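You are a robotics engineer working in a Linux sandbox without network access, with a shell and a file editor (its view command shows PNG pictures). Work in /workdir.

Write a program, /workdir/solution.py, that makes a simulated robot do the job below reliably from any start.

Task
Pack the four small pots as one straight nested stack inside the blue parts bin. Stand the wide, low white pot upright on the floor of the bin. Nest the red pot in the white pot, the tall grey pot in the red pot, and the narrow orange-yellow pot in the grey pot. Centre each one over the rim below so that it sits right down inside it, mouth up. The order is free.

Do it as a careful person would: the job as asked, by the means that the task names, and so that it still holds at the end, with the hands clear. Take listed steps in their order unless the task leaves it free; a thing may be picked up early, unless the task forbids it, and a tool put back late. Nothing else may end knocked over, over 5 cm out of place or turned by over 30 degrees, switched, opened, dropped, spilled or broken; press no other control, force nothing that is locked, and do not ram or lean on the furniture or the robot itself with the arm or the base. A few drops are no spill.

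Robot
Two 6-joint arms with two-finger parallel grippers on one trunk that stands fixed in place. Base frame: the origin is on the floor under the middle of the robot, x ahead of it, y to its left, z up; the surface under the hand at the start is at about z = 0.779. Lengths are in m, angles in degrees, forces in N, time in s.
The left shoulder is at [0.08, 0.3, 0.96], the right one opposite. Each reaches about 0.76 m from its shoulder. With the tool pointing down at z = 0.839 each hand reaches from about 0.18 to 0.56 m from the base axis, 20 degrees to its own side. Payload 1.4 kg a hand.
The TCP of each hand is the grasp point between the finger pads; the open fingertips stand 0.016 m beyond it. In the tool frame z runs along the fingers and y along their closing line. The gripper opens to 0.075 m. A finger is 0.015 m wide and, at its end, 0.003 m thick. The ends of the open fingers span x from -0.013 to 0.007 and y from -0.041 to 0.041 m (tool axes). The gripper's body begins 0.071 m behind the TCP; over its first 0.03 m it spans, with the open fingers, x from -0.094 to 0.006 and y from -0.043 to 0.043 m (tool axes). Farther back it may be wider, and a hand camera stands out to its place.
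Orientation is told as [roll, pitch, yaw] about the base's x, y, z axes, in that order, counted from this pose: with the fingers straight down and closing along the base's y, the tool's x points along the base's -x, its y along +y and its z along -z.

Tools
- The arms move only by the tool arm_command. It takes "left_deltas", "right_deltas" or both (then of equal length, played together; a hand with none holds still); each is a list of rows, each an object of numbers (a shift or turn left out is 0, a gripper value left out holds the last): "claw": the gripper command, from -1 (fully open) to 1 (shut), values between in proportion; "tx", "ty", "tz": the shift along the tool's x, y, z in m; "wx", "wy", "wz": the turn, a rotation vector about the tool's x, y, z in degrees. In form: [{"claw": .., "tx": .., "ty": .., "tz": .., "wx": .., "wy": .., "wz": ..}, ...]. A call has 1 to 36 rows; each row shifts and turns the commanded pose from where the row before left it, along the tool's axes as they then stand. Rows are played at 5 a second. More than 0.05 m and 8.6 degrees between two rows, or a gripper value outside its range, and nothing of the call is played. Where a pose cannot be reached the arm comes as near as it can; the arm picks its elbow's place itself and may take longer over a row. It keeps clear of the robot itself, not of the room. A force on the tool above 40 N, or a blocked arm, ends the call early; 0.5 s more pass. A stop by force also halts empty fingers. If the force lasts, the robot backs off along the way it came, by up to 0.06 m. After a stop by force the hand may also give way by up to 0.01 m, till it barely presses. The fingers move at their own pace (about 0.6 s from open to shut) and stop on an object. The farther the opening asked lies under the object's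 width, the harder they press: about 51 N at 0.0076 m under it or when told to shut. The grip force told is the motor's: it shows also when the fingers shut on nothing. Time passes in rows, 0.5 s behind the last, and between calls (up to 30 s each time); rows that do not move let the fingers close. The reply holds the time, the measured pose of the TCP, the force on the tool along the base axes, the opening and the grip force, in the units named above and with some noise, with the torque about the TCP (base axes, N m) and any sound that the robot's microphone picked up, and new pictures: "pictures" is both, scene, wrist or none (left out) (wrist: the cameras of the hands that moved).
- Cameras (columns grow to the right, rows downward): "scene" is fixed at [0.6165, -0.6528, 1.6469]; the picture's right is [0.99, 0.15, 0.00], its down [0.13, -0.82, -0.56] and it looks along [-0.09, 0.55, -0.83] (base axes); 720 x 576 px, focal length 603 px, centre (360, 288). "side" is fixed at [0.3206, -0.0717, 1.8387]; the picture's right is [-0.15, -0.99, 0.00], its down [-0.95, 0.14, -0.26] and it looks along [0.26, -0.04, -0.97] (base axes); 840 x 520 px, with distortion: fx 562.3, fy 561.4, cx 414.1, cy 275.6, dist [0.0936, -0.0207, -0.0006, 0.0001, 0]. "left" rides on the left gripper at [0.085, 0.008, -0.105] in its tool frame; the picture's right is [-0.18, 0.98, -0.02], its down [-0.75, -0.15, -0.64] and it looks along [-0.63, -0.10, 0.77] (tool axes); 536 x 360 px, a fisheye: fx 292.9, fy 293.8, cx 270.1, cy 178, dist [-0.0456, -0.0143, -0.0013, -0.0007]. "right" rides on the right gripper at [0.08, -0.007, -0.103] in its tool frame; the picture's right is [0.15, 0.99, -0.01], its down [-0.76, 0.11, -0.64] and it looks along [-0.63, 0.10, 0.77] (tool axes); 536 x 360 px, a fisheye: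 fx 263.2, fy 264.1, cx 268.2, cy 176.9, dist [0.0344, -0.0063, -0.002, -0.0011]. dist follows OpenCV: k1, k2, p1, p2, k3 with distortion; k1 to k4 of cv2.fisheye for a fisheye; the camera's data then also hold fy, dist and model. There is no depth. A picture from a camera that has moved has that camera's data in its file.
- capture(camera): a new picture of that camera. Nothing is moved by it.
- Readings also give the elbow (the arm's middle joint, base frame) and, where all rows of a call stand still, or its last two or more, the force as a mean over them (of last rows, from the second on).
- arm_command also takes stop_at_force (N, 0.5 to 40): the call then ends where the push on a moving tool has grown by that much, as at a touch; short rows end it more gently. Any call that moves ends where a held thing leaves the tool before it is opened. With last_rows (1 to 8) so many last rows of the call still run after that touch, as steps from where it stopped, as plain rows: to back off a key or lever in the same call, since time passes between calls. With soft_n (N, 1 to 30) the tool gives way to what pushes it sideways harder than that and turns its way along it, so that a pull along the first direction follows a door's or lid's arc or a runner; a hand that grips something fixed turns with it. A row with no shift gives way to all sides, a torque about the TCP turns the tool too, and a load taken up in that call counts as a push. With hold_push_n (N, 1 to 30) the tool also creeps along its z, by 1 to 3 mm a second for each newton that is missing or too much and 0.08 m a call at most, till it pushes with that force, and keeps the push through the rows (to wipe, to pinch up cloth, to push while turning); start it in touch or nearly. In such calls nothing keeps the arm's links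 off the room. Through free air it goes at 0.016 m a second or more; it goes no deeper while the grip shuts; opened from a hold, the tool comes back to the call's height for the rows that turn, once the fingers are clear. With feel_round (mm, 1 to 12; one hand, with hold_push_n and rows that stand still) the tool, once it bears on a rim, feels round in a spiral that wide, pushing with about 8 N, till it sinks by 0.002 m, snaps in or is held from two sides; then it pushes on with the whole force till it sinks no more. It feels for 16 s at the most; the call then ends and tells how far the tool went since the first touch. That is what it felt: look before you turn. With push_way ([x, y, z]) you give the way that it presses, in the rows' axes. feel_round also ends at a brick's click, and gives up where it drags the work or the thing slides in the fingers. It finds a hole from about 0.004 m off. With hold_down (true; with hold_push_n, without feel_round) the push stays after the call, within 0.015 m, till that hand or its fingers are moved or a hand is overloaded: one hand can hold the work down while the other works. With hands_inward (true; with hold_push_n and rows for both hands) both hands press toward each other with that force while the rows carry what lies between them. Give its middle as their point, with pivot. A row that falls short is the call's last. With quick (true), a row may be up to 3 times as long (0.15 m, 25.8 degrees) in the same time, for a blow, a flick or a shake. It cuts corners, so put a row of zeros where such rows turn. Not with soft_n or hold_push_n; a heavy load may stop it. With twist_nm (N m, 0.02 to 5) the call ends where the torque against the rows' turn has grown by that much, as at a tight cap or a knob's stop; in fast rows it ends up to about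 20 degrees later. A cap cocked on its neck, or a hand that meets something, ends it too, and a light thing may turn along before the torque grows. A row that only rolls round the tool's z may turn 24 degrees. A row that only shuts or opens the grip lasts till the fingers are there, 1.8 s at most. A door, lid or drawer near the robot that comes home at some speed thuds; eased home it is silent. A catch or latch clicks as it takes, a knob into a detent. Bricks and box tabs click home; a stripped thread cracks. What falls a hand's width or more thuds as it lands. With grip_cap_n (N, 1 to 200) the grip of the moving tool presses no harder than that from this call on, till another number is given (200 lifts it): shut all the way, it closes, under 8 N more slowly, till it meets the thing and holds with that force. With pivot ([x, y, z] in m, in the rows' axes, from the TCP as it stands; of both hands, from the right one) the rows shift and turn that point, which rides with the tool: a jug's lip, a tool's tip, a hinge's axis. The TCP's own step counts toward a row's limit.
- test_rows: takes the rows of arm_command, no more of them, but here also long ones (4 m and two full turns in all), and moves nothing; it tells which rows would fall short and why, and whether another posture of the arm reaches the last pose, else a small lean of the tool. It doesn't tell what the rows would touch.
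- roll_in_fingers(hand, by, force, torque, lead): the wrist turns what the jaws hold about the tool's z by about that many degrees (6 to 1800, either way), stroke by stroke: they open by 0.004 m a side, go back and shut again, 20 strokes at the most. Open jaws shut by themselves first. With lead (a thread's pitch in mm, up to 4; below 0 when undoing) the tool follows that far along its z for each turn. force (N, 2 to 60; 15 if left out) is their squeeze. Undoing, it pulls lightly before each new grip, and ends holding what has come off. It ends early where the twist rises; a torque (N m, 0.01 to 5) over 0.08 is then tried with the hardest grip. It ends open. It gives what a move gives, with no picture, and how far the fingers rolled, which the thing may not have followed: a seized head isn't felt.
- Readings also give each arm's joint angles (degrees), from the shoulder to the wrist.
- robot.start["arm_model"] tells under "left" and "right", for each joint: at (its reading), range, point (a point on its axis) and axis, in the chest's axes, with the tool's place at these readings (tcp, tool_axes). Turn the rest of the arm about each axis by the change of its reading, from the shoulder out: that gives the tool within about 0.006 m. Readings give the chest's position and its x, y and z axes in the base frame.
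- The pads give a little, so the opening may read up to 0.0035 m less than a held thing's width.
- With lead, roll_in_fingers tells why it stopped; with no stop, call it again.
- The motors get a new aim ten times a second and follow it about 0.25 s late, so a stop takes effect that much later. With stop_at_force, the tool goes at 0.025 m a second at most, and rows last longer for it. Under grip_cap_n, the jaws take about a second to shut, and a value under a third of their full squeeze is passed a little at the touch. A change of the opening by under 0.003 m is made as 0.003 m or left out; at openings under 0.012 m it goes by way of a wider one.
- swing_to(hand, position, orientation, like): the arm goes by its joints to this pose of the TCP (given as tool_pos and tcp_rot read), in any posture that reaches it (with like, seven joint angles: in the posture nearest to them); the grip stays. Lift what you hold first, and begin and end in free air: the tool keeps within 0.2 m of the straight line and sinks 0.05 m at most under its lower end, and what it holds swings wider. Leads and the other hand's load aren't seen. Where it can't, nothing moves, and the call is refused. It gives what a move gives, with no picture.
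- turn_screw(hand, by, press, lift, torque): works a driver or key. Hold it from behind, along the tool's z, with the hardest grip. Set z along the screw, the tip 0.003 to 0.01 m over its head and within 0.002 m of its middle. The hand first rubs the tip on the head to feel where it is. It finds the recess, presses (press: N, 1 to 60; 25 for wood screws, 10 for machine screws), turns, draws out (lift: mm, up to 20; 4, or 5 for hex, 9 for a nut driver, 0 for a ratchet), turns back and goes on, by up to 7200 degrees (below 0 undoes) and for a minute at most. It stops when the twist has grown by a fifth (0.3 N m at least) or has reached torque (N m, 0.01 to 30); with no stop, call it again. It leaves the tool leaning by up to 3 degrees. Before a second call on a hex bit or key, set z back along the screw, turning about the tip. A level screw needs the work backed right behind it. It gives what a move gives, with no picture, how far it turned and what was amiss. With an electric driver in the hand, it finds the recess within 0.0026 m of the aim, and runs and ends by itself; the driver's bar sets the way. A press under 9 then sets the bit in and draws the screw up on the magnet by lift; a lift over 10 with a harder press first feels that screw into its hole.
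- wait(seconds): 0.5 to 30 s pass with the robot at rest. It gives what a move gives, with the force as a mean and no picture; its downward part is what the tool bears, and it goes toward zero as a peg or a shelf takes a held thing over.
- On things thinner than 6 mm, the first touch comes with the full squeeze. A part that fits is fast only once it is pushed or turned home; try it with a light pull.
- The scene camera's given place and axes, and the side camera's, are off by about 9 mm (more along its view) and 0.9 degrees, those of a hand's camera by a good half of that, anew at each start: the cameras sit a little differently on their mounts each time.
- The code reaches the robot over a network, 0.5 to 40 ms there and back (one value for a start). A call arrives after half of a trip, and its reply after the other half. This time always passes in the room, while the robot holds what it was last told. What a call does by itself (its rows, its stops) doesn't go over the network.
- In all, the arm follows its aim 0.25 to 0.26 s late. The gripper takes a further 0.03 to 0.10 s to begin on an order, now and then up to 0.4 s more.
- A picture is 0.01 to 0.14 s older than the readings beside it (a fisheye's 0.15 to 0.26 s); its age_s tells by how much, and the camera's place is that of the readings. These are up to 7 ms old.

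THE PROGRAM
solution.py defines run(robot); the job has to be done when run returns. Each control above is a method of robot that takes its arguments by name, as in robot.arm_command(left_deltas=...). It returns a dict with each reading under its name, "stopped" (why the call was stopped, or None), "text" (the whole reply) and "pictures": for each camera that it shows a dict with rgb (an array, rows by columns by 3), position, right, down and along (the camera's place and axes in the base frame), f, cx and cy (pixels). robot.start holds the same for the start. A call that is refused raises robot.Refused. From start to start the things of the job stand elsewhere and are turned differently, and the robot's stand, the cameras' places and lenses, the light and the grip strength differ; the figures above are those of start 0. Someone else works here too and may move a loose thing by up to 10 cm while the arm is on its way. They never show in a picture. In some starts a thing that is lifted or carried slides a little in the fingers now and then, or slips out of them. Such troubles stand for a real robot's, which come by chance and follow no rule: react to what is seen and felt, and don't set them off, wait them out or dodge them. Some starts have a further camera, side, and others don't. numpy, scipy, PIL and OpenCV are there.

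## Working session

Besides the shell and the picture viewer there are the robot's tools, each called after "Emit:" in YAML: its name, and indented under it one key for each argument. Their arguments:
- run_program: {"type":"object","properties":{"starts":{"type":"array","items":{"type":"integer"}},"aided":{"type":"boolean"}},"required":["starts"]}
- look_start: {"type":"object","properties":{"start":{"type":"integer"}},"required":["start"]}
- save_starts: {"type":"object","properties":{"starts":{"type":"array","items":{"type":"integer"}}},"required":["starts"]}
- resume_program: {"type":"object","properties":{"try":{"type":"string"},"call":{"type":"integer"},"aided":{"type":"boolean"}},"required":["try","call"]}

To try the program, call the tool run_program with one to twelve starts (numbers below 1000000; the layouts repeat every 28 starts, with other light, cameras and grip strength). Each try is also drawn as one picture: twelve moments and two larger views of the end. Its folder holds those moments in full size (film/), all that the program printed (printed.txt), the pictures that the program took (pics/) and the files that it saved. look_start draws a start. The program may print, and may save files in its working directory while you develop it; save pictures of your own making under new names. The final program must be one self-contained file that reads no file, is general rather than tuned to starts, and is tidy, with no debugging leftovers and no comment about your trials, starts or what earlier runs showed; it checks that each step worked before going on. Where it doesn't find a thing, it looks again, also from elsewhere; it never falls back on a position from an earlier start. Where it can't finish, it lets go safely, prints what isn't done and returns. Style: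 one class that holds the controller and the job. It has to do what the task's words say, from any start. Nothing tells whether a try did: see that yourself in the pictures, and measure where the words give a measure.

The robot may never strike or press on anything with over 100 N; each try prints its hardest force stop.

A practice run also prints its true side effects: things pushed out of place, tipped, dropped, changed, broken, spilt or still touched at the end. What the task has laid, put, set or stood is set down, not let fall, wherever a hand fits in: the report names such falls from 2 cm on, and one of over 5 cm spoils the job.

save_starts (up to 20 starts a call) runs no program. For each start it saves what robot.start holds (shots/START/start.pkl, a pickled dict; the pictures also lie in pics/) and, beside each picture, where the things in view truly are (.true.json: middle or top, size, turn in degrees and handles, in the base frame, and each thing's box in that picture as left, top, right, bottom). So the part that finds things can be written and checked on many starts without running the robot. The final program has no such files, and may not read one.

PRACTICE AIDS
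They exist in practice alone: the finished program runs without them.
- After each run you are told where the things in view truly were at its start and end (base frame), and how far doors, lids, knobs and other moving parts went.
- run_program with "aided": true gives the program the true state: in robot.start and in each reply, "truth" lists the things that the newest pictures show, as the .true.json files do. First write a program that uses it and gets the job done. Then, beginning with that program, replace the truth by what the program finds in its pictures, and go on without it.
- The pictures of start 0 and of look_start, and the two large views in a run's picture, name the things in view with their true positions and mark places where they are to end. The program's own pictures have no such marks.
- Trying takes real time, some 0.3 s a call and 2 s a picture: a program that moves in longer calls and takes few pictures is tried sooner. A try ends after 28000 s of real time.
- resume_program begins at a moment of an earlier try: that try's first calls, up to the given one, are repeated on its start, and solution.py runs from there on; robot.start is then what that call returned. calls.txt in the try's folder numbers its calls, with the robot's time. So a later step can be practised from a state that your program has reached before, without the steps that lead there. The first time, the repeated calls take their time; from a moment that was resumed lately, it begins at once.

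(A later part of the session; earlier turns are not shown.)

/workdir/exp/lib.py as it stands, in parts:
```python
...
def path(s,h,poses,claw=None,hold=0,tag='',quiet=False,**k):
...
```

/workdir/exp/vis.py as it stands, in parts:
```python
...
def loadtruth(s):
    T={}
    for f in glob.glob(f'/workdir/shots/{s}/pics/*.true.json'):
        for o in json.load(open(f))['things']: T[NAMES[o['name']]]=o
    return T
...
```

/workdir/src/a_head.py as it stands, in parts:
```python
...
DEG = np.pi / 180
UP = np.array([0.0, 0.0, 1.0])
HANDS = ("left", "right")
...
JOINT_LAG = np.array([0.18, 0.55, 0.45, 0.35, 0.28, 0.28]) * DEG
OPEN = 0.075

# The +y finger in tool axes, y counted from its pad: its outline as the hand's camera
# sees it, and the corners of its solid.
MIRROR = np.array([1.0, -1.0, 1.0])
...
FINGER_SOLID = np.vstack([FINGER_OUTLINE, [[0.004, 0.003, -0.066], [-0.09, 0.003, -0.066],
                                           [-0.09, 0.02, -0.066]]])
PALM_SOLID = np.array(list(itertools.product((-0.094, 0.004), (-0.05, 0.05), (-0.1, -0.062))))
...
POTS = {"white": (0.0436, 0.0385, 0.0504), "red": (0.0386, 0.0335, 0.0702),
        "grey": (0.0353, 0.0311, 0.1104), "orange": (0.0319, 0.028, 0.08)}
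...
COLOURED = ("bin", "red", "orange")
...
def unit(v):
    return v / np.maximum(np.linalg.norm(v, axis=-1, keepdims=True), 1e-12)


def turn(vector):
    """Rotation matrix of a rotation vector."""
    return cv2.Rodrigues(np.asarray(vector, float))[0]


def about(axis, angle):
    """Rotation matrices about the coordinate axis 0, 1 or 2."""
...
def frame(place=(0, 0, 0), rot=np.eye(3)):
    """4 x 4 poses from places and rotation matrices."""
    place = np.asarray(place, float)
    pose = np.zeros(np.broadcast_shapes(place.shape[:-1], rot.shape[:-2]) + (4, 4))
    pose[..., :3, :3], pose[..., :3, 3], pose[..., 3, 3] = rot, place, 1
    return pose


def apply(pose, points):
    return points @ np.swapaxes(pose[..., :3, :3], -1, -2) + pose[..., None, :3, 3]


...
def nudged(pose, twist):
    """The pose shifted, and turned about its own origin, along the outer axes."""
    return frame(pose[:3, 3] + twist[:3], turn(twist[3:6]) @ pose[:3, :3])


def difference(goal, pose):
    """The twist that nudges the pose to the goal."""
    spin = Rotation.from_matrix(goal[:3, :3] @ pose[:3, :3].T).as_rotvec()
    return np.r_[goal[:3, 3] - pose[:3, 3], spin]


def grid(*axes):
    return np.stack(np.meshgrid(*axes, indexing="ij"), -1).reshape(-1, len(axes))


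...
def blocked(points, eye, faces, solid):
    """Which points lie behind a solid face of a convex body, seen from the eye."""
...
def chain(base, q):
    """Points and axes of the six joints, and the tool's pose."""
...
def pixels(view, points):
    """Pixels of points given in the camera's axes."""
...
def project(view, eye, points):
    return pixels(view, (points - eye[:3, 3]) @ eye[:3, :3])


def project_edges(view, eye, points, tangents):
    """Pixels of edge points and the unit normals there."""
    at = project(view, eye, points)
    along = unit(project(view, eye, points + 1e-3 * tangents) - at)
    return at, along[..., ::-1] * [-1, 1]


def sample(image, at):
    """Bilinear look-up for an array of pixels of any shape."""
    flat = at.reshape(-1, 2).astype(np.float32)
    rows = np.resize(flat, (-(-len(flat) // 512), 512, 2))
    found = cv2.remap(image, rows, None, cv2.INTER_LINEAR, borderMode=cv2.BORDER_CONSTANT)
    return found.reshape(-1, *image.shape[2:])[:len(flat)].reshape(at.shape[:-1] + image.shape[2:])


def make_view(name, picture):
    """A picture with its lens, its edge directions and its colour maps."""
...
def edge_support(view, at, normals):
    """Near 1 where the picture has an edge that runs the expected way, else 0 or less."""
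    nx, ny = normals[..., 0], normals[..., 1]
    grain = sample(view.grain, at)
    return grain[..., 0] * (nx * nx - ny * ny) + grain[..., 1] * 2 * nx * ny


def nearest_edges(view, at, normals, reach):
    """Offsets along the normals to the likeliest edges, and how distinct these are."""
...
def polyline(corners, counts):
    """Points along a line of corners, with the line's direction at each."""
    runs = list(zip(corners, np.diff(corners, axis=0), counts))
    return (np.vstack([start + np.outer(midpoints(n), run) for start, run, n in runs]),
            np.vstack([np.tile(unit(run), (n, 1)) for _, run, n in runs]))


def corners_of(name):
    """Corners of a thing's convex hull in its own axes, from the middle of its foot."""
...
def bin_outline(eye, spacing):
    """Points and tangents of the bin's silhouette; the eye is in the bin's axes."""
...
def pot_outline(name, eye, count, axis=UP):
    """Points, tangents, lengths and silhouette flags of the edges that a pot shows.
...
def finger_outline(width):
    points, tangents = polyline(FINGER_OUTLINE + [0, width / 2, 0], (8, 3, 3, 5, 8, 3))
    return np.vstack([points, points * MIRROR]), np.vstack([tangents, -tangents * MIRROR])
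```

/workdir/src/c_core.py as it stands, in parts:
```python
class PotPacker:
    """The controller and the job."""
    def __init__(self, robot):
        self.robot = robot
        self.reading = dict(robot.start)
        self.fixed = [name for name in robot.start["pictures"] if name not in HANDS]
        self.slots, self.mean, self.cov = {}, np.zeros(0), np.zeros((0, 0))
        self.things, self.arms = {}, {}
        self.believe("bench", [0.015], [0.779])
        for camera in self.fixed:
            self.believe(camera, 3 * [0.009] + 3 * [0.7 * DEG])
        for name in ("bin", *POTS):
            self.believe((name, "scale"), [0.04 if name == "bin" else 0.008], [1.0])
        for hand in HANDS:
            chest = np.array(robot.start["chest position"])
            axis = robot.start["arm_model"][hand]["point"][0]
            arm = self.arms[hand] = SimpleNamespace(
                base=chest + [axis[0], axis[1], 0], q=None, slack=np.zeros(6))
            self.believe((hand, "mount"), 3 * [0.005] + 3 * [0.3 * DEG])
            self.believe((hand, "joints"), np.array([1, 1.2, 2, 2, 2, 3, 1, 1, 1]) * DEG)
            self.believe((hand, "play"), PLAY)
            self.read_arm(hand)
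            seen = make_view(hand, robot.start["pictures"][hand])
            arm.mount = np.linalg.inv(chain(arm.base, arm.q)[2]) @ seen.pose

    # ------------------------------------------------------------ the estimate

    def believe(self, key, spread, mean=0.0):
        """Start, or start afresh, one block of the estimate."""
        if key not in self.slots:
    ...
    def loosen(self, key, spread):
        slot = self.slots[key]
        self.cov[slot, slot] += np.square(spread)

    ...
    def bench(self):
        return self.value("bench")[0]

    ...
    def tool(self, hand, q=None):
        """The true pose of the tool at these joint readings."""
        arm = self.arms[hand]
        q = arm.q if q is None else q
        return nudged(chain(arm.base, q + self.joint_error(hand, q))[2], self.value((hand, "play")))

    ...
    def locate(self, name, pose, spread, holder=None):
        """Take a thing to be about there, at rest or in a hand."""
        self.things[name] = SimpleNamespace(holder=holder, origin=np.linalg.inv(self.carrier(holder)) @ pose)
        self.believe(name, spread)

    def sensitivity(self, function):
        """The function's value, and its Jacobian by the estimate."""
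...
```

```bash
cd /workdir; python3 - <<'E'
s=open('src/a_head.py').read()
s=s.replace("OPEN = 0.075\n","""OPEN = 0.075
# How far the tool may lie from where the joint model puts it.
PLAY = np.array(3 * [0.0025] + 3 * [0.4 * DEG])
""")
open('src/a_head.py','w').write(s)
s=open('src/c_core.py').read()
s=s.replace("""            arm.mount = np.linalg.inv(chain(arm.base, arm.q)[2]) @ seen.pose
""","""            arm.mount = np.linalg.inv(chain(arm.base, arm.q)[2]) @ seen.pose
            # The joints' errors turn the tool by degrees but shift it by millimetres only.
            postures = np.array([[0, 27, 93, 60, 0, 0], [0, 45, 60, 30, 0, 0]]) * DEG
            _, jacobian = self.sensitivity(lambda: np.ravel([self.tool(hand, q)[:3, 3] for q in postures]))
            self.cov = self.cov - self.gain(jacobian, 0.008 ** 2 * np.eye(6)) @ jacobian @ self.cov
""")
s+='''    def gain(self, jacobian, noise):
        spread = jacobian @ self.cov
        return np.linalg.solve(spread @ jacobian.T + noise, spread).T

'''
open('src/c_core.py','w').write(s)
E
cat > src/d_see.py <<'E'
    # ------------------------------------------------------------ seeing

    def view(self, camera, picture):
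        """A view in which the camera's own hand is masked out."""
        view = make_view(camera, picture)
        if camera in HANDS:
            eye = nudged(self.arms[camera].mount, self.value((camera, "mount")))
            finger = FINGER_SOLID + [0, self.reading[camera + "_width"] / 2, 0]
            pieces = [finger[:5], finger[[0, 4, 5, 6, 7, 8, 9]]]
            mask = np.zeros(view.valid.shape, np.uint8)
            for solid in pieces + [piece * MIRROR for piece in pieces] + [PALM_SOLID]:
                at = project(view, eye, (solid[:, None] + solid).reshape(-1, 3) / 2)
                cv2.fillConvexPoly(mask, cv2.convexHull(np.round(at).astype(np.int32)), 1)
            view.valid *= 1 - cv2.dilate(mask, np.ones((7, 7)))
        return view

    def calibrate_mount(self, hand, picture):
        """Find the hand camera's true place on its bracket from the fingers' outline."""
        view, key = make_view(hand, picture), (hand, "mount")
        points, tangents = finger_outline(self.reading[hand + "_width"])
        mount = self.arms[hand].mount
        normals = project_edges(view, mount, points, tangents)[1]
        shifts = grid(*3 * [np.arange(-0.021, 0.0211, 0.0015)])
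        at, shade = project(view, mount, points - shifts[:, None]), np.log(view.image.mean(2) + 20)
        step = np.clip(sample(shade, at - 3 * normals) - sample(shade, at + 3 * normals), -0.6, 0.6)
        prior = self.mean.copy()
        self.mean[self.slots[key][:3]] = shifts[step.mean(1).argmax()]

        def relative():
            return np.linalg.inv(nudged(mount, self.value(key)))[:3].ravel()

        chain_rule = self.sensitivity(relative)[1]
        for reach in (5, 4, 3, 2, 2):
            cov = self.fit_edges(view, relative(), chain_rule, prior, points, tangents, 2.0, reach)
        self.cov = cov

    def fit_edges(self, view, relative, chain_rule, prior, points, tangents, weights, reach):
        """One step of the iterated filter; moves the mean and returns the covariance."""
        rot, place = np.hsplit(relative.reshape(3, 4), [3])
        seen = points @ rot.T + place.T
        at, normals = project_edges(view, np.eye(4), seen, tangents @ rot.T)
        offsets, distinct = nearest_edges(view, at, normals, reach)
        slope = np.stack([((pixels(view, seen + 1e-5 * e) - at) * normals).sum(1) for e in np.eye(3)], 1)
        jacobian = (1e5 * slope[:, :, None] * np.c_[points, np.ones(len(at))][:, None]).reshape(-1, 12)
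        jacobian = jacobian @ chain_rule
        trust = weights * distinct / (1 + (offsets / (0.35 * reach)) ** 2) + 1e-6
        shared = np.c_[0.3 * normals, 0.25 * np.sign(((at - at.mean(0)) * normals).sum(1))]
        gain = self.gain(jacobian, np.diag(0.6 ** 2 / trust) + shared @ shared.T)
        self.mean = prior + gain @ (offsets + jacobian @ (self.mean - prior))
        cov = self.cov - gain @ jacobian @ self.cov
        return (cov + cov.T) / 2

    def in_sight(self, view, points, own=None):
        """Which points of the room neither a thing nor an arm hides from the camera."""
        eye = self.eye(view)[:3, 3]
        clear = np.ones(len(points), bool)
        for name in self.things:
            if name != own:
                local = apply(np.linalg.inv(self.pose(name)), np.vstack([points, eye])) / self.scale(name)
                faces = ConvexHull(corners_of(name)).equations
                clear &= ~blocked(local[:-1], local[-1], faces, faces[:, 2] < 0.3)
        for hand in HANDS:
            if hand != view.name:
                rays = points - eye
                for centre, radius in zip(*self.arm_balls(hand)):
                    part = np.clip(rays @ (centre - eye) / (rays * rays).sum(1), 0, 1)
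                    clear &= np.linalg.norm(eye + part[:, None] * rays - centre, axis=1) > radius
        return clear

    def outline(self, view, name):
        """The edges of a thing that nothing hides, in its own axes, and their share of all."""
        eye, pose, scale = self.eye(view), self.pose(name), self.scale(name)
        local = apply(np.linalg.inv(pose), eye[None, :3, 3])[0] / scale
        pixel = np.linalg.norm(local - 0.05 * UP) / view.focal[0]
        points, tangents, lengths, outer = (
            bin_outline(local, 6 * pixel) if name == "bin" else pot_outline(name, local, 30))
        weights = np.minimum(lengths / (4 * pixel), 1.5)
        where = apply(pose, scale * points)
        aside = 2.5 * pixel * unit(np.cross(where - eye[:3, 3], tangents @ pose[:3, :3].T))
        keep = self.in_sight(view, np.vstack([where + aside, where - aside]), name).reshape(2, -1).all(0)
        keep &= weights > 0
        return SimpleNamespace(points=points[keep], tangents=tangents[keep], weights=weights[keep],
                               outer=outer[keep], whole=weights.sum())

    def support(self, view, name, points, tangents, outer, middle):
        """How well the picture bears out each edge point (camera axes), and whether it shows it."""
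        at, normals = project_edges(view, np.eye(4), points, tangents)
        outward = 2.5 * normals * np.sign(((at - pixels(view, middle)) * normals).sum(-1, keepdims=True))
        merit = edge_support(view, at, normals)
        if name in COLOURED:
            step = sample(view.colour[name], at - outward) - sample(view.colour[name], at + outward)
            merit = np.where(outer, 0.4 * merit + 0.7 * step - 0.1, 0.6 * merit)
        else:
            merit = merit - sample(sum(view.colour.values()), at - outward) * outer * np.maximum(merit, 0)
        return merit, sample(view.valid, at)

    def register(self, view, name):
        """Fit a thing where it is expected.  True: seen; False: not there; None: cannot tell."""
        def relative():
            pose = np.linalg.inv(self.eye(view)) @ self.pose(name)
            return (pose[:3] * np.r_[3 * [self.scale(name)], 1]).ravel()

        def judge(edges, shifts):
            rot, place = np.hsplit(relative().reshape(3, 4), [3])
            merit, shown = self.support(view, name, edges.points @ rot.T + place.T + shifts[:, None],
                                        edges.tangents @ rot.T, edges.outer,
                                        rot @ middle[:3] + place.T + shifts[:, None])
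            return (merit * shown) @ edges.weights, shown @ edges.weights

        middle, still = np.r_[corners_of(name).mean(0), 1], np.zeros((1, 3))
        edges = self.outline(view, name)
        if len(edges.points) < 8 or judge(edges, still)[1][0] < max(8, 0.2 * edges.whole):
            return None
        value, chain_rule = self.sensitivity(relative)
        centre, moves = value.reshape(3, 4) @ middle, middle @ chain_rule.reshape(3, 4, -1)
        spread = moves @ self.cov @ moves.T + 1e-8 * np.eye(3)
        right = unit(np.cross([0, 1, 0], centre))
        axes = np.array([right, np.cross(unit(centre), right), unit(centre)])
        distance = np.linalg.norm(centre)
        step = distance / view.focal[0] * np.array([1.5, 1.5, distance / 0.04]) * ((2, 2, 0.8) if name == "bin" else 1)
        counts = np.minimum(3.5 * np.sqrt(np.diag(axes @ spread @ axes.T)) / step + 1, (20, 20, 5)).astype(int)
        shifts = grid(*(np.arange(-n, n + 1) for n in counts)) * step @ axes
        surprise = (shifts @ np.linalg.inv(spread) * shifts).sum(1)
        shifts, surprise = shifts[surprise < 25], surprise[surprise < 25]
        merit, shown = judge(edges, shifts)
        best = shifts[np.argmax((merit - 0.15 * shown) / edges.weights.sum() - 0.006 * surprise)]
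        prior = self.mean
        self.mean = prior + self.cov @ moves.T @ np.linalg.solve(spread, best)
        for reach in (10, 7, 5, 3, 2, 2) if name == "bin" else (5, 4, 3, 2, 2):
            edges = self.outline(view, name)
            if len(edges.points) < 8:
                self.mean = prior
                return None
            value = relative()
            shown = sample(view.valid, pixels(view, apply(value.reshape(3, 4), edges.points)))
            cov = self.fit_edges(view, value, chain_rule, prior, edges.points, edges.tangents,
                                 edges.weights * shown, reach)
        (merit,), (shown,) = judge(edges, still)
        self.note("fit", view.name, name, round(merit / (shown + 1e-6), 2), round(shown), round(shown / edges.whole, 2))  # DEV
        if shown > 6 and merit > 0.33 * shown + 1:
            self.cov = cov
            return True
        self.mean = prior
        return False if shown > 0.5 * edges.whole else None

    def evidence(self, views, name, feet, axes=UP):
        """For each view, how much it speaks for a pot with its foot at each of these places."""
        found = np.zeros((len(views), len(feet)))
        axes = np.broadcast_to(axes, feet.shape)
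        for row, view in zip(found, views):
            eye = self.eye(view)
            middles = (feet + POTS[name][2] / 2 * axes - eye[:3, 3]) @ eye[:3, :3]
            likely = cv2.dilate(view.colour[name] if name in COLOURED else view.valid, np.ones((35, 35)))
            chosen = np.flatnonzero(sample(likely, pixels(view, middles)) > 0.5)
            for part in np.array_split(chosen, len(chosen) // 4000 + 1) if len(chosen) else ():
                points, tangents, lengths, outer = pot_outline(name, eye[:3, 3] - feet[part], 10, axes[part])
                merit, shown = self.support(view, name, (points + feet[part, None] - eye[:3, 3]) @ eye[:3, :3],
                                            tangents @ eye[:3, :3], outer, middles[part, None])
                row[part] = (merit * shown * lengths).sum(1) / lengths.sum(1)
        return found

    def find_pot(self, views, name, near, within):
        """Search the bench around a place for a standing pot, and fit it."""
        steps = np.arange(-within, within, 0.004)
        feet = np.c_[grid(steps, steps) + near[:2], np.full(len(steps) ** 2, self.bench())]
        free = np.min([np.linalg.norm(feet - arm.base, axis=1) for arm in self.arms.values()], 0) < 0.95
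        for other in self.things:
            if other != name and not self.things[other].holder:
                free &= np.linalg.norm((feet - self.pose(other)[:3, 3])[:, :2], axis=1) > 0.055
        found = np.zeros((len(views), len(feet)))
        found[:, free] = self.evidence(views, name, feet[free])
        found = ndimage.maximum_filter(found.reshape(-1, len(steps), len(steps)), (1, 3, 3))
        total = ndimage.gaussian_filter(np.maximum(found - 0.15, 0).sum(0), 0.7).ravel()
        self.note("find", name, feet[total.argmax()], total.max(), total[np.linalg.norm(feet - feet[total.argmax()], axis=1) > 0.04].max())  # DEV
        return feet[total.argmax()], total.max()

    def find_bin(self, views):
        """Search for the bin by its colour, then by its outline at each turn."""
        spots = np.c_[grid(np.arange(0, 1.1, 0.01), np.arange(-1, 1, 0.01)), np.full(22000, self.bench())]
        blue = sum(sample(view.colour["bin"], project(view, self.eye(view), spots + 0.06 * UP)) for view in views)
        near = spots[ndimage.gaussian_filter(blue.reshape(110, 200), 6, mode="constant").argmax()]
        places = near + grid(*2 * [np.arange(-0.07, 0.071, 0.005)], [0])
        best = (0.0, None)
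        for rot in about(2, np.arange(0, 360, 5) * DEG):
            total = 0
            for view in views:
                eye = self.eye(view)
                points, tangents, _, outer = bin_outline((eye[:3, 3] - near) @ rot, 0.015)
                middles = (places[:, None] + 0.05 * UP - eye[:3, 3]) @ eye[:3, :3]
                merit, shown = self.support(view, "bin", middles + (points - 0.05 * UP) @ rot.T @ eye[:3, :3],
                                            tangents @ rot.T @ eye[:3, :3], outer, middles)
                total = total + ndimage.grey_dilation((merit * shown).mean(1).reshape(29, 29), 3).ravel()
            if total.max() > best[0]:
                best = (total.max(), frame(places[total.argmax()], rot))
        return best[::-1]

E
cat > src/e_move.py <<'E'
    # ------------------------------------------------------------ moving

    def read_arm(self, hand):
        """Take the joint angles from the readings; a move loosens what is known of the play."""
        arm, sign = self.arms[hand], -1 if hand == "left" else 1
        angles = np.delete(self.reading[hand + "_joint angles"], 2) - [0, 0, 0, 0, 90, 0]
        q = angles * [sign, 1, 1, 1, sign, sign] * DEG
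        rot = Rotation.from_euler("xyz", self.reading[hand + "_tcp_rot"], degrees=True).as_matrix()
        points, axes, pose = chain(arm.base, q)
        weight = np.array([1, 1, 1, 0.15, 0.15, 0.15])
        jacobian = (np.c_[np.cross(axes, pose[:3, 3] - points), axes] * weight).T
        miss = weight * difference(frame(self.reading[hand + "_tool_pos"], rot * [-1, 1, -1]), pose)
        q = q + np.linalg.solve(jacobian.T @ jacobian + 0.005 * np.eye(6), jacobian.T @ miss)
        moved = 0 if arm.q is None else np.abs(q - arm.q).max() / DEG
        if moved > 0.12:
            kept, slot = 0.93 * np.exp(-moved / 60), self.slots[hand, "play"]
            self.mean[slot] *= kept
            self.cov[slot] *= kept
            self.cov[:, slot] *= kept
            self.loosen((hand, "play"), PLAY * np.sqrt(1 - kept ** 2))
        arm.q = q

    def arm_balls(self, hand):
        arm = self.arms[hand]
        points, _, pose = chain(arm.base, arm.q)
        ends = np.vstack([points[1:5], apply(pose, np.array([[-0.044, 0, -0.07]]))])
        centres = polyline(ends, (6, 6, 2, 3))[0]
        return centres, np.full(len(centres), 0.04)

E
cat > src/z_dev.py <<'E'
    def note(self, *words):  # DEV
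        with open("log.txt", "a") as f, np.printoptions(precision=4, suppress=True, linewidth=200): print(self.reading["clock"], *words, file=f)  # DEV
E
cat > build.sh <<'E'
cat src/[a-z]_*.py > sol_dev.py
E
sh build.sh; cat > exp/t1.py <<'E'
import sys,os,pickle,time; sys.path[:0]=['exp','.']
from vis import loadtruth
from sol_dev import *
np.set_printoptions(precision=1,suppress=True,linewidth=220)
for s in sys.argv[2:]:
    t0=time.time(); st=pickle.load(open(f'shots/{s}/start.pkl','rb')); T=loadtruth(s)
    if sys.argv[1]=='noside': del st['pictures']['side']
    p=PotPacker(SimpleNamespace(start=st)); log=[]; p.note=lambda *w: log.append(w)
    for h in HANDS: p.calibrate_mount(h,st['pictures'][h])
    views=[p.view(c,st['pictures'][c]) for c in p.fixed]
    pose,sc=p.find_bin(views); p.locate('bin',pose,[.02,.02,0,0,0,.1]); r=[p.register(v,'bin') for v in views]
    out=f"{s} bin {sc:.2f} {(p.pose('bin')[:2,3]-T['tote']['top'][:2])*1000} {(np.degrees(np.arctan2(p.pose('bin')[1,0],p.pose('bin')[0,0]))-T['tote']['yaw']+180)%360-180:.0f}"
    for n in('red','orange','grey','white'):
        foot,sc=p.find_pot(views,n,p.pose('bin')[:3,3],.65); second=log[-1][-1]; p.locate(n,frame(foot),[.015,.015,0,0,0,0]); r+=[p.register(v,n) for v in views]
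        out+=f" |{n[0]} {sc:.2f}/{second:.2f} {((p.pose(n)[:2,3]-T[n]['centre'][:2])*1000).round().astype(int)}"
    print(out,'z %.1f'%((p.bench()-T['red']['foot_top_z'][0])*1000),''.join({True:'+',False:'X',None:'.'}[a] for a in r),' '.join('%d'%(w[3]*100) for w in log if w[0]=='fit'),'%.0fs'%(time.time()-t0),flush=True)
E
export OMP_NUM_THREADS=1; python3 exp/t1.py side $(seq 0 13) > o1 & python3 exp/t1.py side $(seq 14 27) > o2; wait; cat o1 o2
```

```text
0 bin 1.20 [-11.7  -1.8] 0 |r 1.21/0.11 [-10   0] |o 0.74/0.04 [-13  -4] |g 1.25/0.69 [-9  0] |w 1.05/0.40 [-9 -5] z 3.8 ++++++++++ 79 89 81 70 69 44 76 82 63 77 6s
1 bin 1.21 [-23.1  12. ] 1 |r 1.20/0.09 [-20  10] |o 0.72/0.02 [-19   9] |g 1.28/0.59 [-17   9] |w 1.09/0.51 [-17   9] z -4.3 ++++++++++ 86 73 71 76 69 37 83 84 56 87 6s
2 bin 1.16 [-1.8  4.4] -1 |r 1.21/0.12 [-3  4] |o 0.95/0.15 [-3  6] |g 1.31/0.64 [-3  4] |w 0.70/0.46 [-1  3] z 7.1 ++++++++.+ 88 92 79 84 70 65 82 77 30 88 6s
3 bin 1.26 [2.9 1.3] 1 |r 1.20/0.05 [ 1 -1] |o 1.08/0.10 [-1  0] |g 1.29/0.42 [-1 -1] |w 1.09/0.49 [2 0] z 7.9 ++++++++++ 99 99 82 71 81 62 82 79 69 69 7s
4 bin 1.33 [-17.3   3.2] -1 |r 1.25/0.16 [-22  -3] |o 0.50/0.01 [-13  -4] |g 1.22/0.77 [-17  -5] |w 1.30/0.51 [-9 -2] z 8.8 +++++X++++ 97 95 75 80 67 21 82 73 71 86 6s
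5 bin 0.88 [ 9.6 15.4] 0 |r 1.44/0.05 [15 14] |o 0.85/0.00 [11 13] |g 1.44/0.50 [13 12] |w 1.44/0.47 [11 10] z 8.2 ++++++++++ 70 86 85 91 76 47 87 95 92 85 6s
6 bin 1.21 [6.5 4.1] 1 |r 1.17/0.01 [9 4] |o 1.00/0.04 [6 2] |g 1.29/0.54 [8 2] |w 1.22/0.52 [5 4] z 1.9 ++++++++++ 98 97 74 85 77 60 79 84 68 83 6s
7 bin 0.99 [-2.3 -4.5] 0 |r 0.96/0.12 [-1 -3] |o 0.85/0.07 [ 2 -4] |g 1.25/0.65 [-2 -4] |w 1.26/0.48 [ 1 -6] z 6.0 +++++X++++ 96 96 57 75 83 33 78 88 70 80 7s
8 bin 1.20 [-2.1 -2. ] 0 |r 1.08/0.08 [-3  0] |o 0.62/0.04 [-1 -2] |g 1.39/0.74 [ 0 -1] |w 1.31/0.48 [-1 -1] z -1.9 +++++X++++ 94 98 71 70 57 35 89 83 71 89 7s
9 bin 1.52 [ 6.8 14.1] 1 |r 1.00/0.01 [9 9] |o 0.56/0.02 [11 11] |g 1.38/0.53 [6 7] |w 0.90/0.80 [ 6 -1] z -4.2 ++++++++++ 96 79 76 89 40 48 83 85 51 39 6s
10 bin 1.11 [-2.2  8.2] 0 |r 1.23/0.08 [-1  5] |o 0.68/0.10 [-2  8] |g 1.37/0.55 [0 4] |w 0.87/0.56 [0 6] z 6.7 ++++++++++ 98 95 73 82 65 39 85 81 55 80 6s
11 bin 1.60 [3.8 3.9] 0 |r 1.53/0.06 [2 6] |o 1.01/0.13 [3 5] |g 1.46/0.61 [0 4] |w 0.74/0.62 [4 9] z -1.0 ++++++++++ 90 96 85 99 82 55 92 90 52 80 6s
12 bin 1.25 [18.6  6.6] 1 |r 1.21/0.00 [14 -2] |o 0.74/0.05 [17  1] |g 1.33/0.59 [13 -4] |w 1.16/0.74 [14 -2] z 1.2 +++++X++++ 97 81 72 78 76 34 87 72 68 78 6s
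13 bin 1.00 [-6.9  5.3] 1 |r 1.32/0.02 [-3  5] |o 0.89/0.10 [-6  5] |g 1.28/0.51 [-3  3] |w 0.94/0.51 [-6  3] z 5.2 ++++++++++ 99 93 81 82 79 49 86 84 48 71 6s
14 bin 1.67 [ -3.7 -23.3] -0 |r 1.24/0.13 [ -5 -25] |o 0.70/0.05 [ -5 -22] |g 1.49/0.81 [ -3 -25] |w 1.36/0.58 [ -2 -20] z 0.7 +++++X++++ 92 83 86 74 73 25 93 87 86 87 7s
15 bin 1.03 [-0.6 11.3] -0 |r 1.29/0.07 [-3  8] |o 0.83/0.04 [-1 12] |g 1.36/0.46 [1 6] |w 1.07/0.40 [ 1 -4] z -2.2 ++++++++++ 98 83 82 77 73 47 88 79 74 44 6s
16 bin 1.34 [-1.3 10.4] 0 |r 0.63/0.02 [-1  8] |o 0.48/0.03 [ 1 12] |g 1.24/0.48 [-1  7] |w 1.14/0.53 [1 6] z 7.3 +++++X++++ 61 97 72 37 64 34 73 84 63 84 6s
17 bin 0.75 [23.1  4. ] 180 |r 1.28/0.12 [22  4] |o 0.70/0.07 [26  8] |g 1.41/0.61 [22 10] |w 1.31/0.50 [25 18] z -15.0 ++++++++++ 59 55 84 76 67 35 76 94 76 87 6s
18 bin 1.30 [ 2.7 -6.8] 1 |r 1.31/0.08 [ 4 -2] |o 0.93/0.01 [-2  1] |g 1.54/0.65 [0 1] |w 1.19/0.83 [-1  4] z -5.9 ++++++++++ 93 84 77 87 76 48 93 95 69 81 6s
19 bin 0.97 [-11.8   8. ] 0 |r 1.04/0.06 [-13   9] |o 0.53/0.01 [-14   5] |g 1.27/0.59 [-12   4] |w 1.09/0.39 [-10   0] z 1.1 ++++++++++ 99 94 70 70 52 37 75 86 52 91 6s
20 bin 1.60 [-4.7 -9. ] -1 |r 1.17/0.10 [-10  -3] |o 0.30/0.00 [ -6 -13] |g 1.26/0.60 [-8 -5] |w 0.96/0.56 [-6 -5] z 0.3 +++++X++++ 79 95 75 70 62 25 77 81 57 65 6s
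21 bin 1.50 [3.1 5.6] -1 |r 1.31/0.10 [-1  0] |o 0.80/0.07 [ 6 -1] |g 1.40/0.61 [ 3 -1] |w 1.24/0.48 [9 2] z 5.8 ++++++++++ 89 99 84 79 74 37 83 87 67 89 6s
22 bin 0.99 [-5.9 -4.8] 1 |r 1.36/0.07 [-6 -6] |o 0.81/0.08 [-8 -7] |g 1.34/0.48 [-5 -5] |w 1.14/0.53 [-8 -6] z 6.6 ++++++++++ 97 97 81 82 71 42 84 78 75 71 7s
23 bin 1.80 [-14.8   5. ] -1 |r 1.29/0.06 [-12   2] |o 0.88/0.08 [-9  0] |g 1.41/0.57 [-10   3] |w 1.05/0.56 [-7  5] z -2.8 ++++++++++ 94 86 77 81 75 47 76 97 59 77 6s
24 bin 1.25 [ 1.7 -1.6] 0 |r 1.17/0.09 [ 4 -4] |o 0.70/0.00 [ 5 -1] |g 1.19/0.62 [ 5 -1] |w 1.40/0.45 [2 0] z 3.6 ++++++++++ 92 91 72 74 56 48 86 74 83 88 6s
25 bin 1.07 [-11.7   4.4] -0 |r 0.88/0.08 [-4  4] |o 0.67/0.10 [-1  4] |g 1.32/0.53 [-3  3] |w 1.00/0.61 [-2  5] z 8.1 ++++++++++ 98 56 84 38 46 51 92 71 68 60 7s
26 bin 1.26 [ -0.  -15.5] 0 |r 1.07/0.00 [ 6 -6] |o 0.82/0.08 [ 2 -6] |g 1.34/0.58 [ 4 -4] |w 0.97/0.53 [ 5 -4] z -4.4 ++++++++++ 96 79 75 71 69 42 82 82 45 82 6s
27 bin 1.81 [ 4.5 -1.4] 0 |r 1.14/0.11 [4 0] |o 0.71/0.07 [-1  0] |g 1.25/0.78 [ 2 -1] |w 0.74/0.60 [ 1 -1] z 2.5 ++++++++++ 99 98 73 70 70 38 79 83 41 86 6s
```

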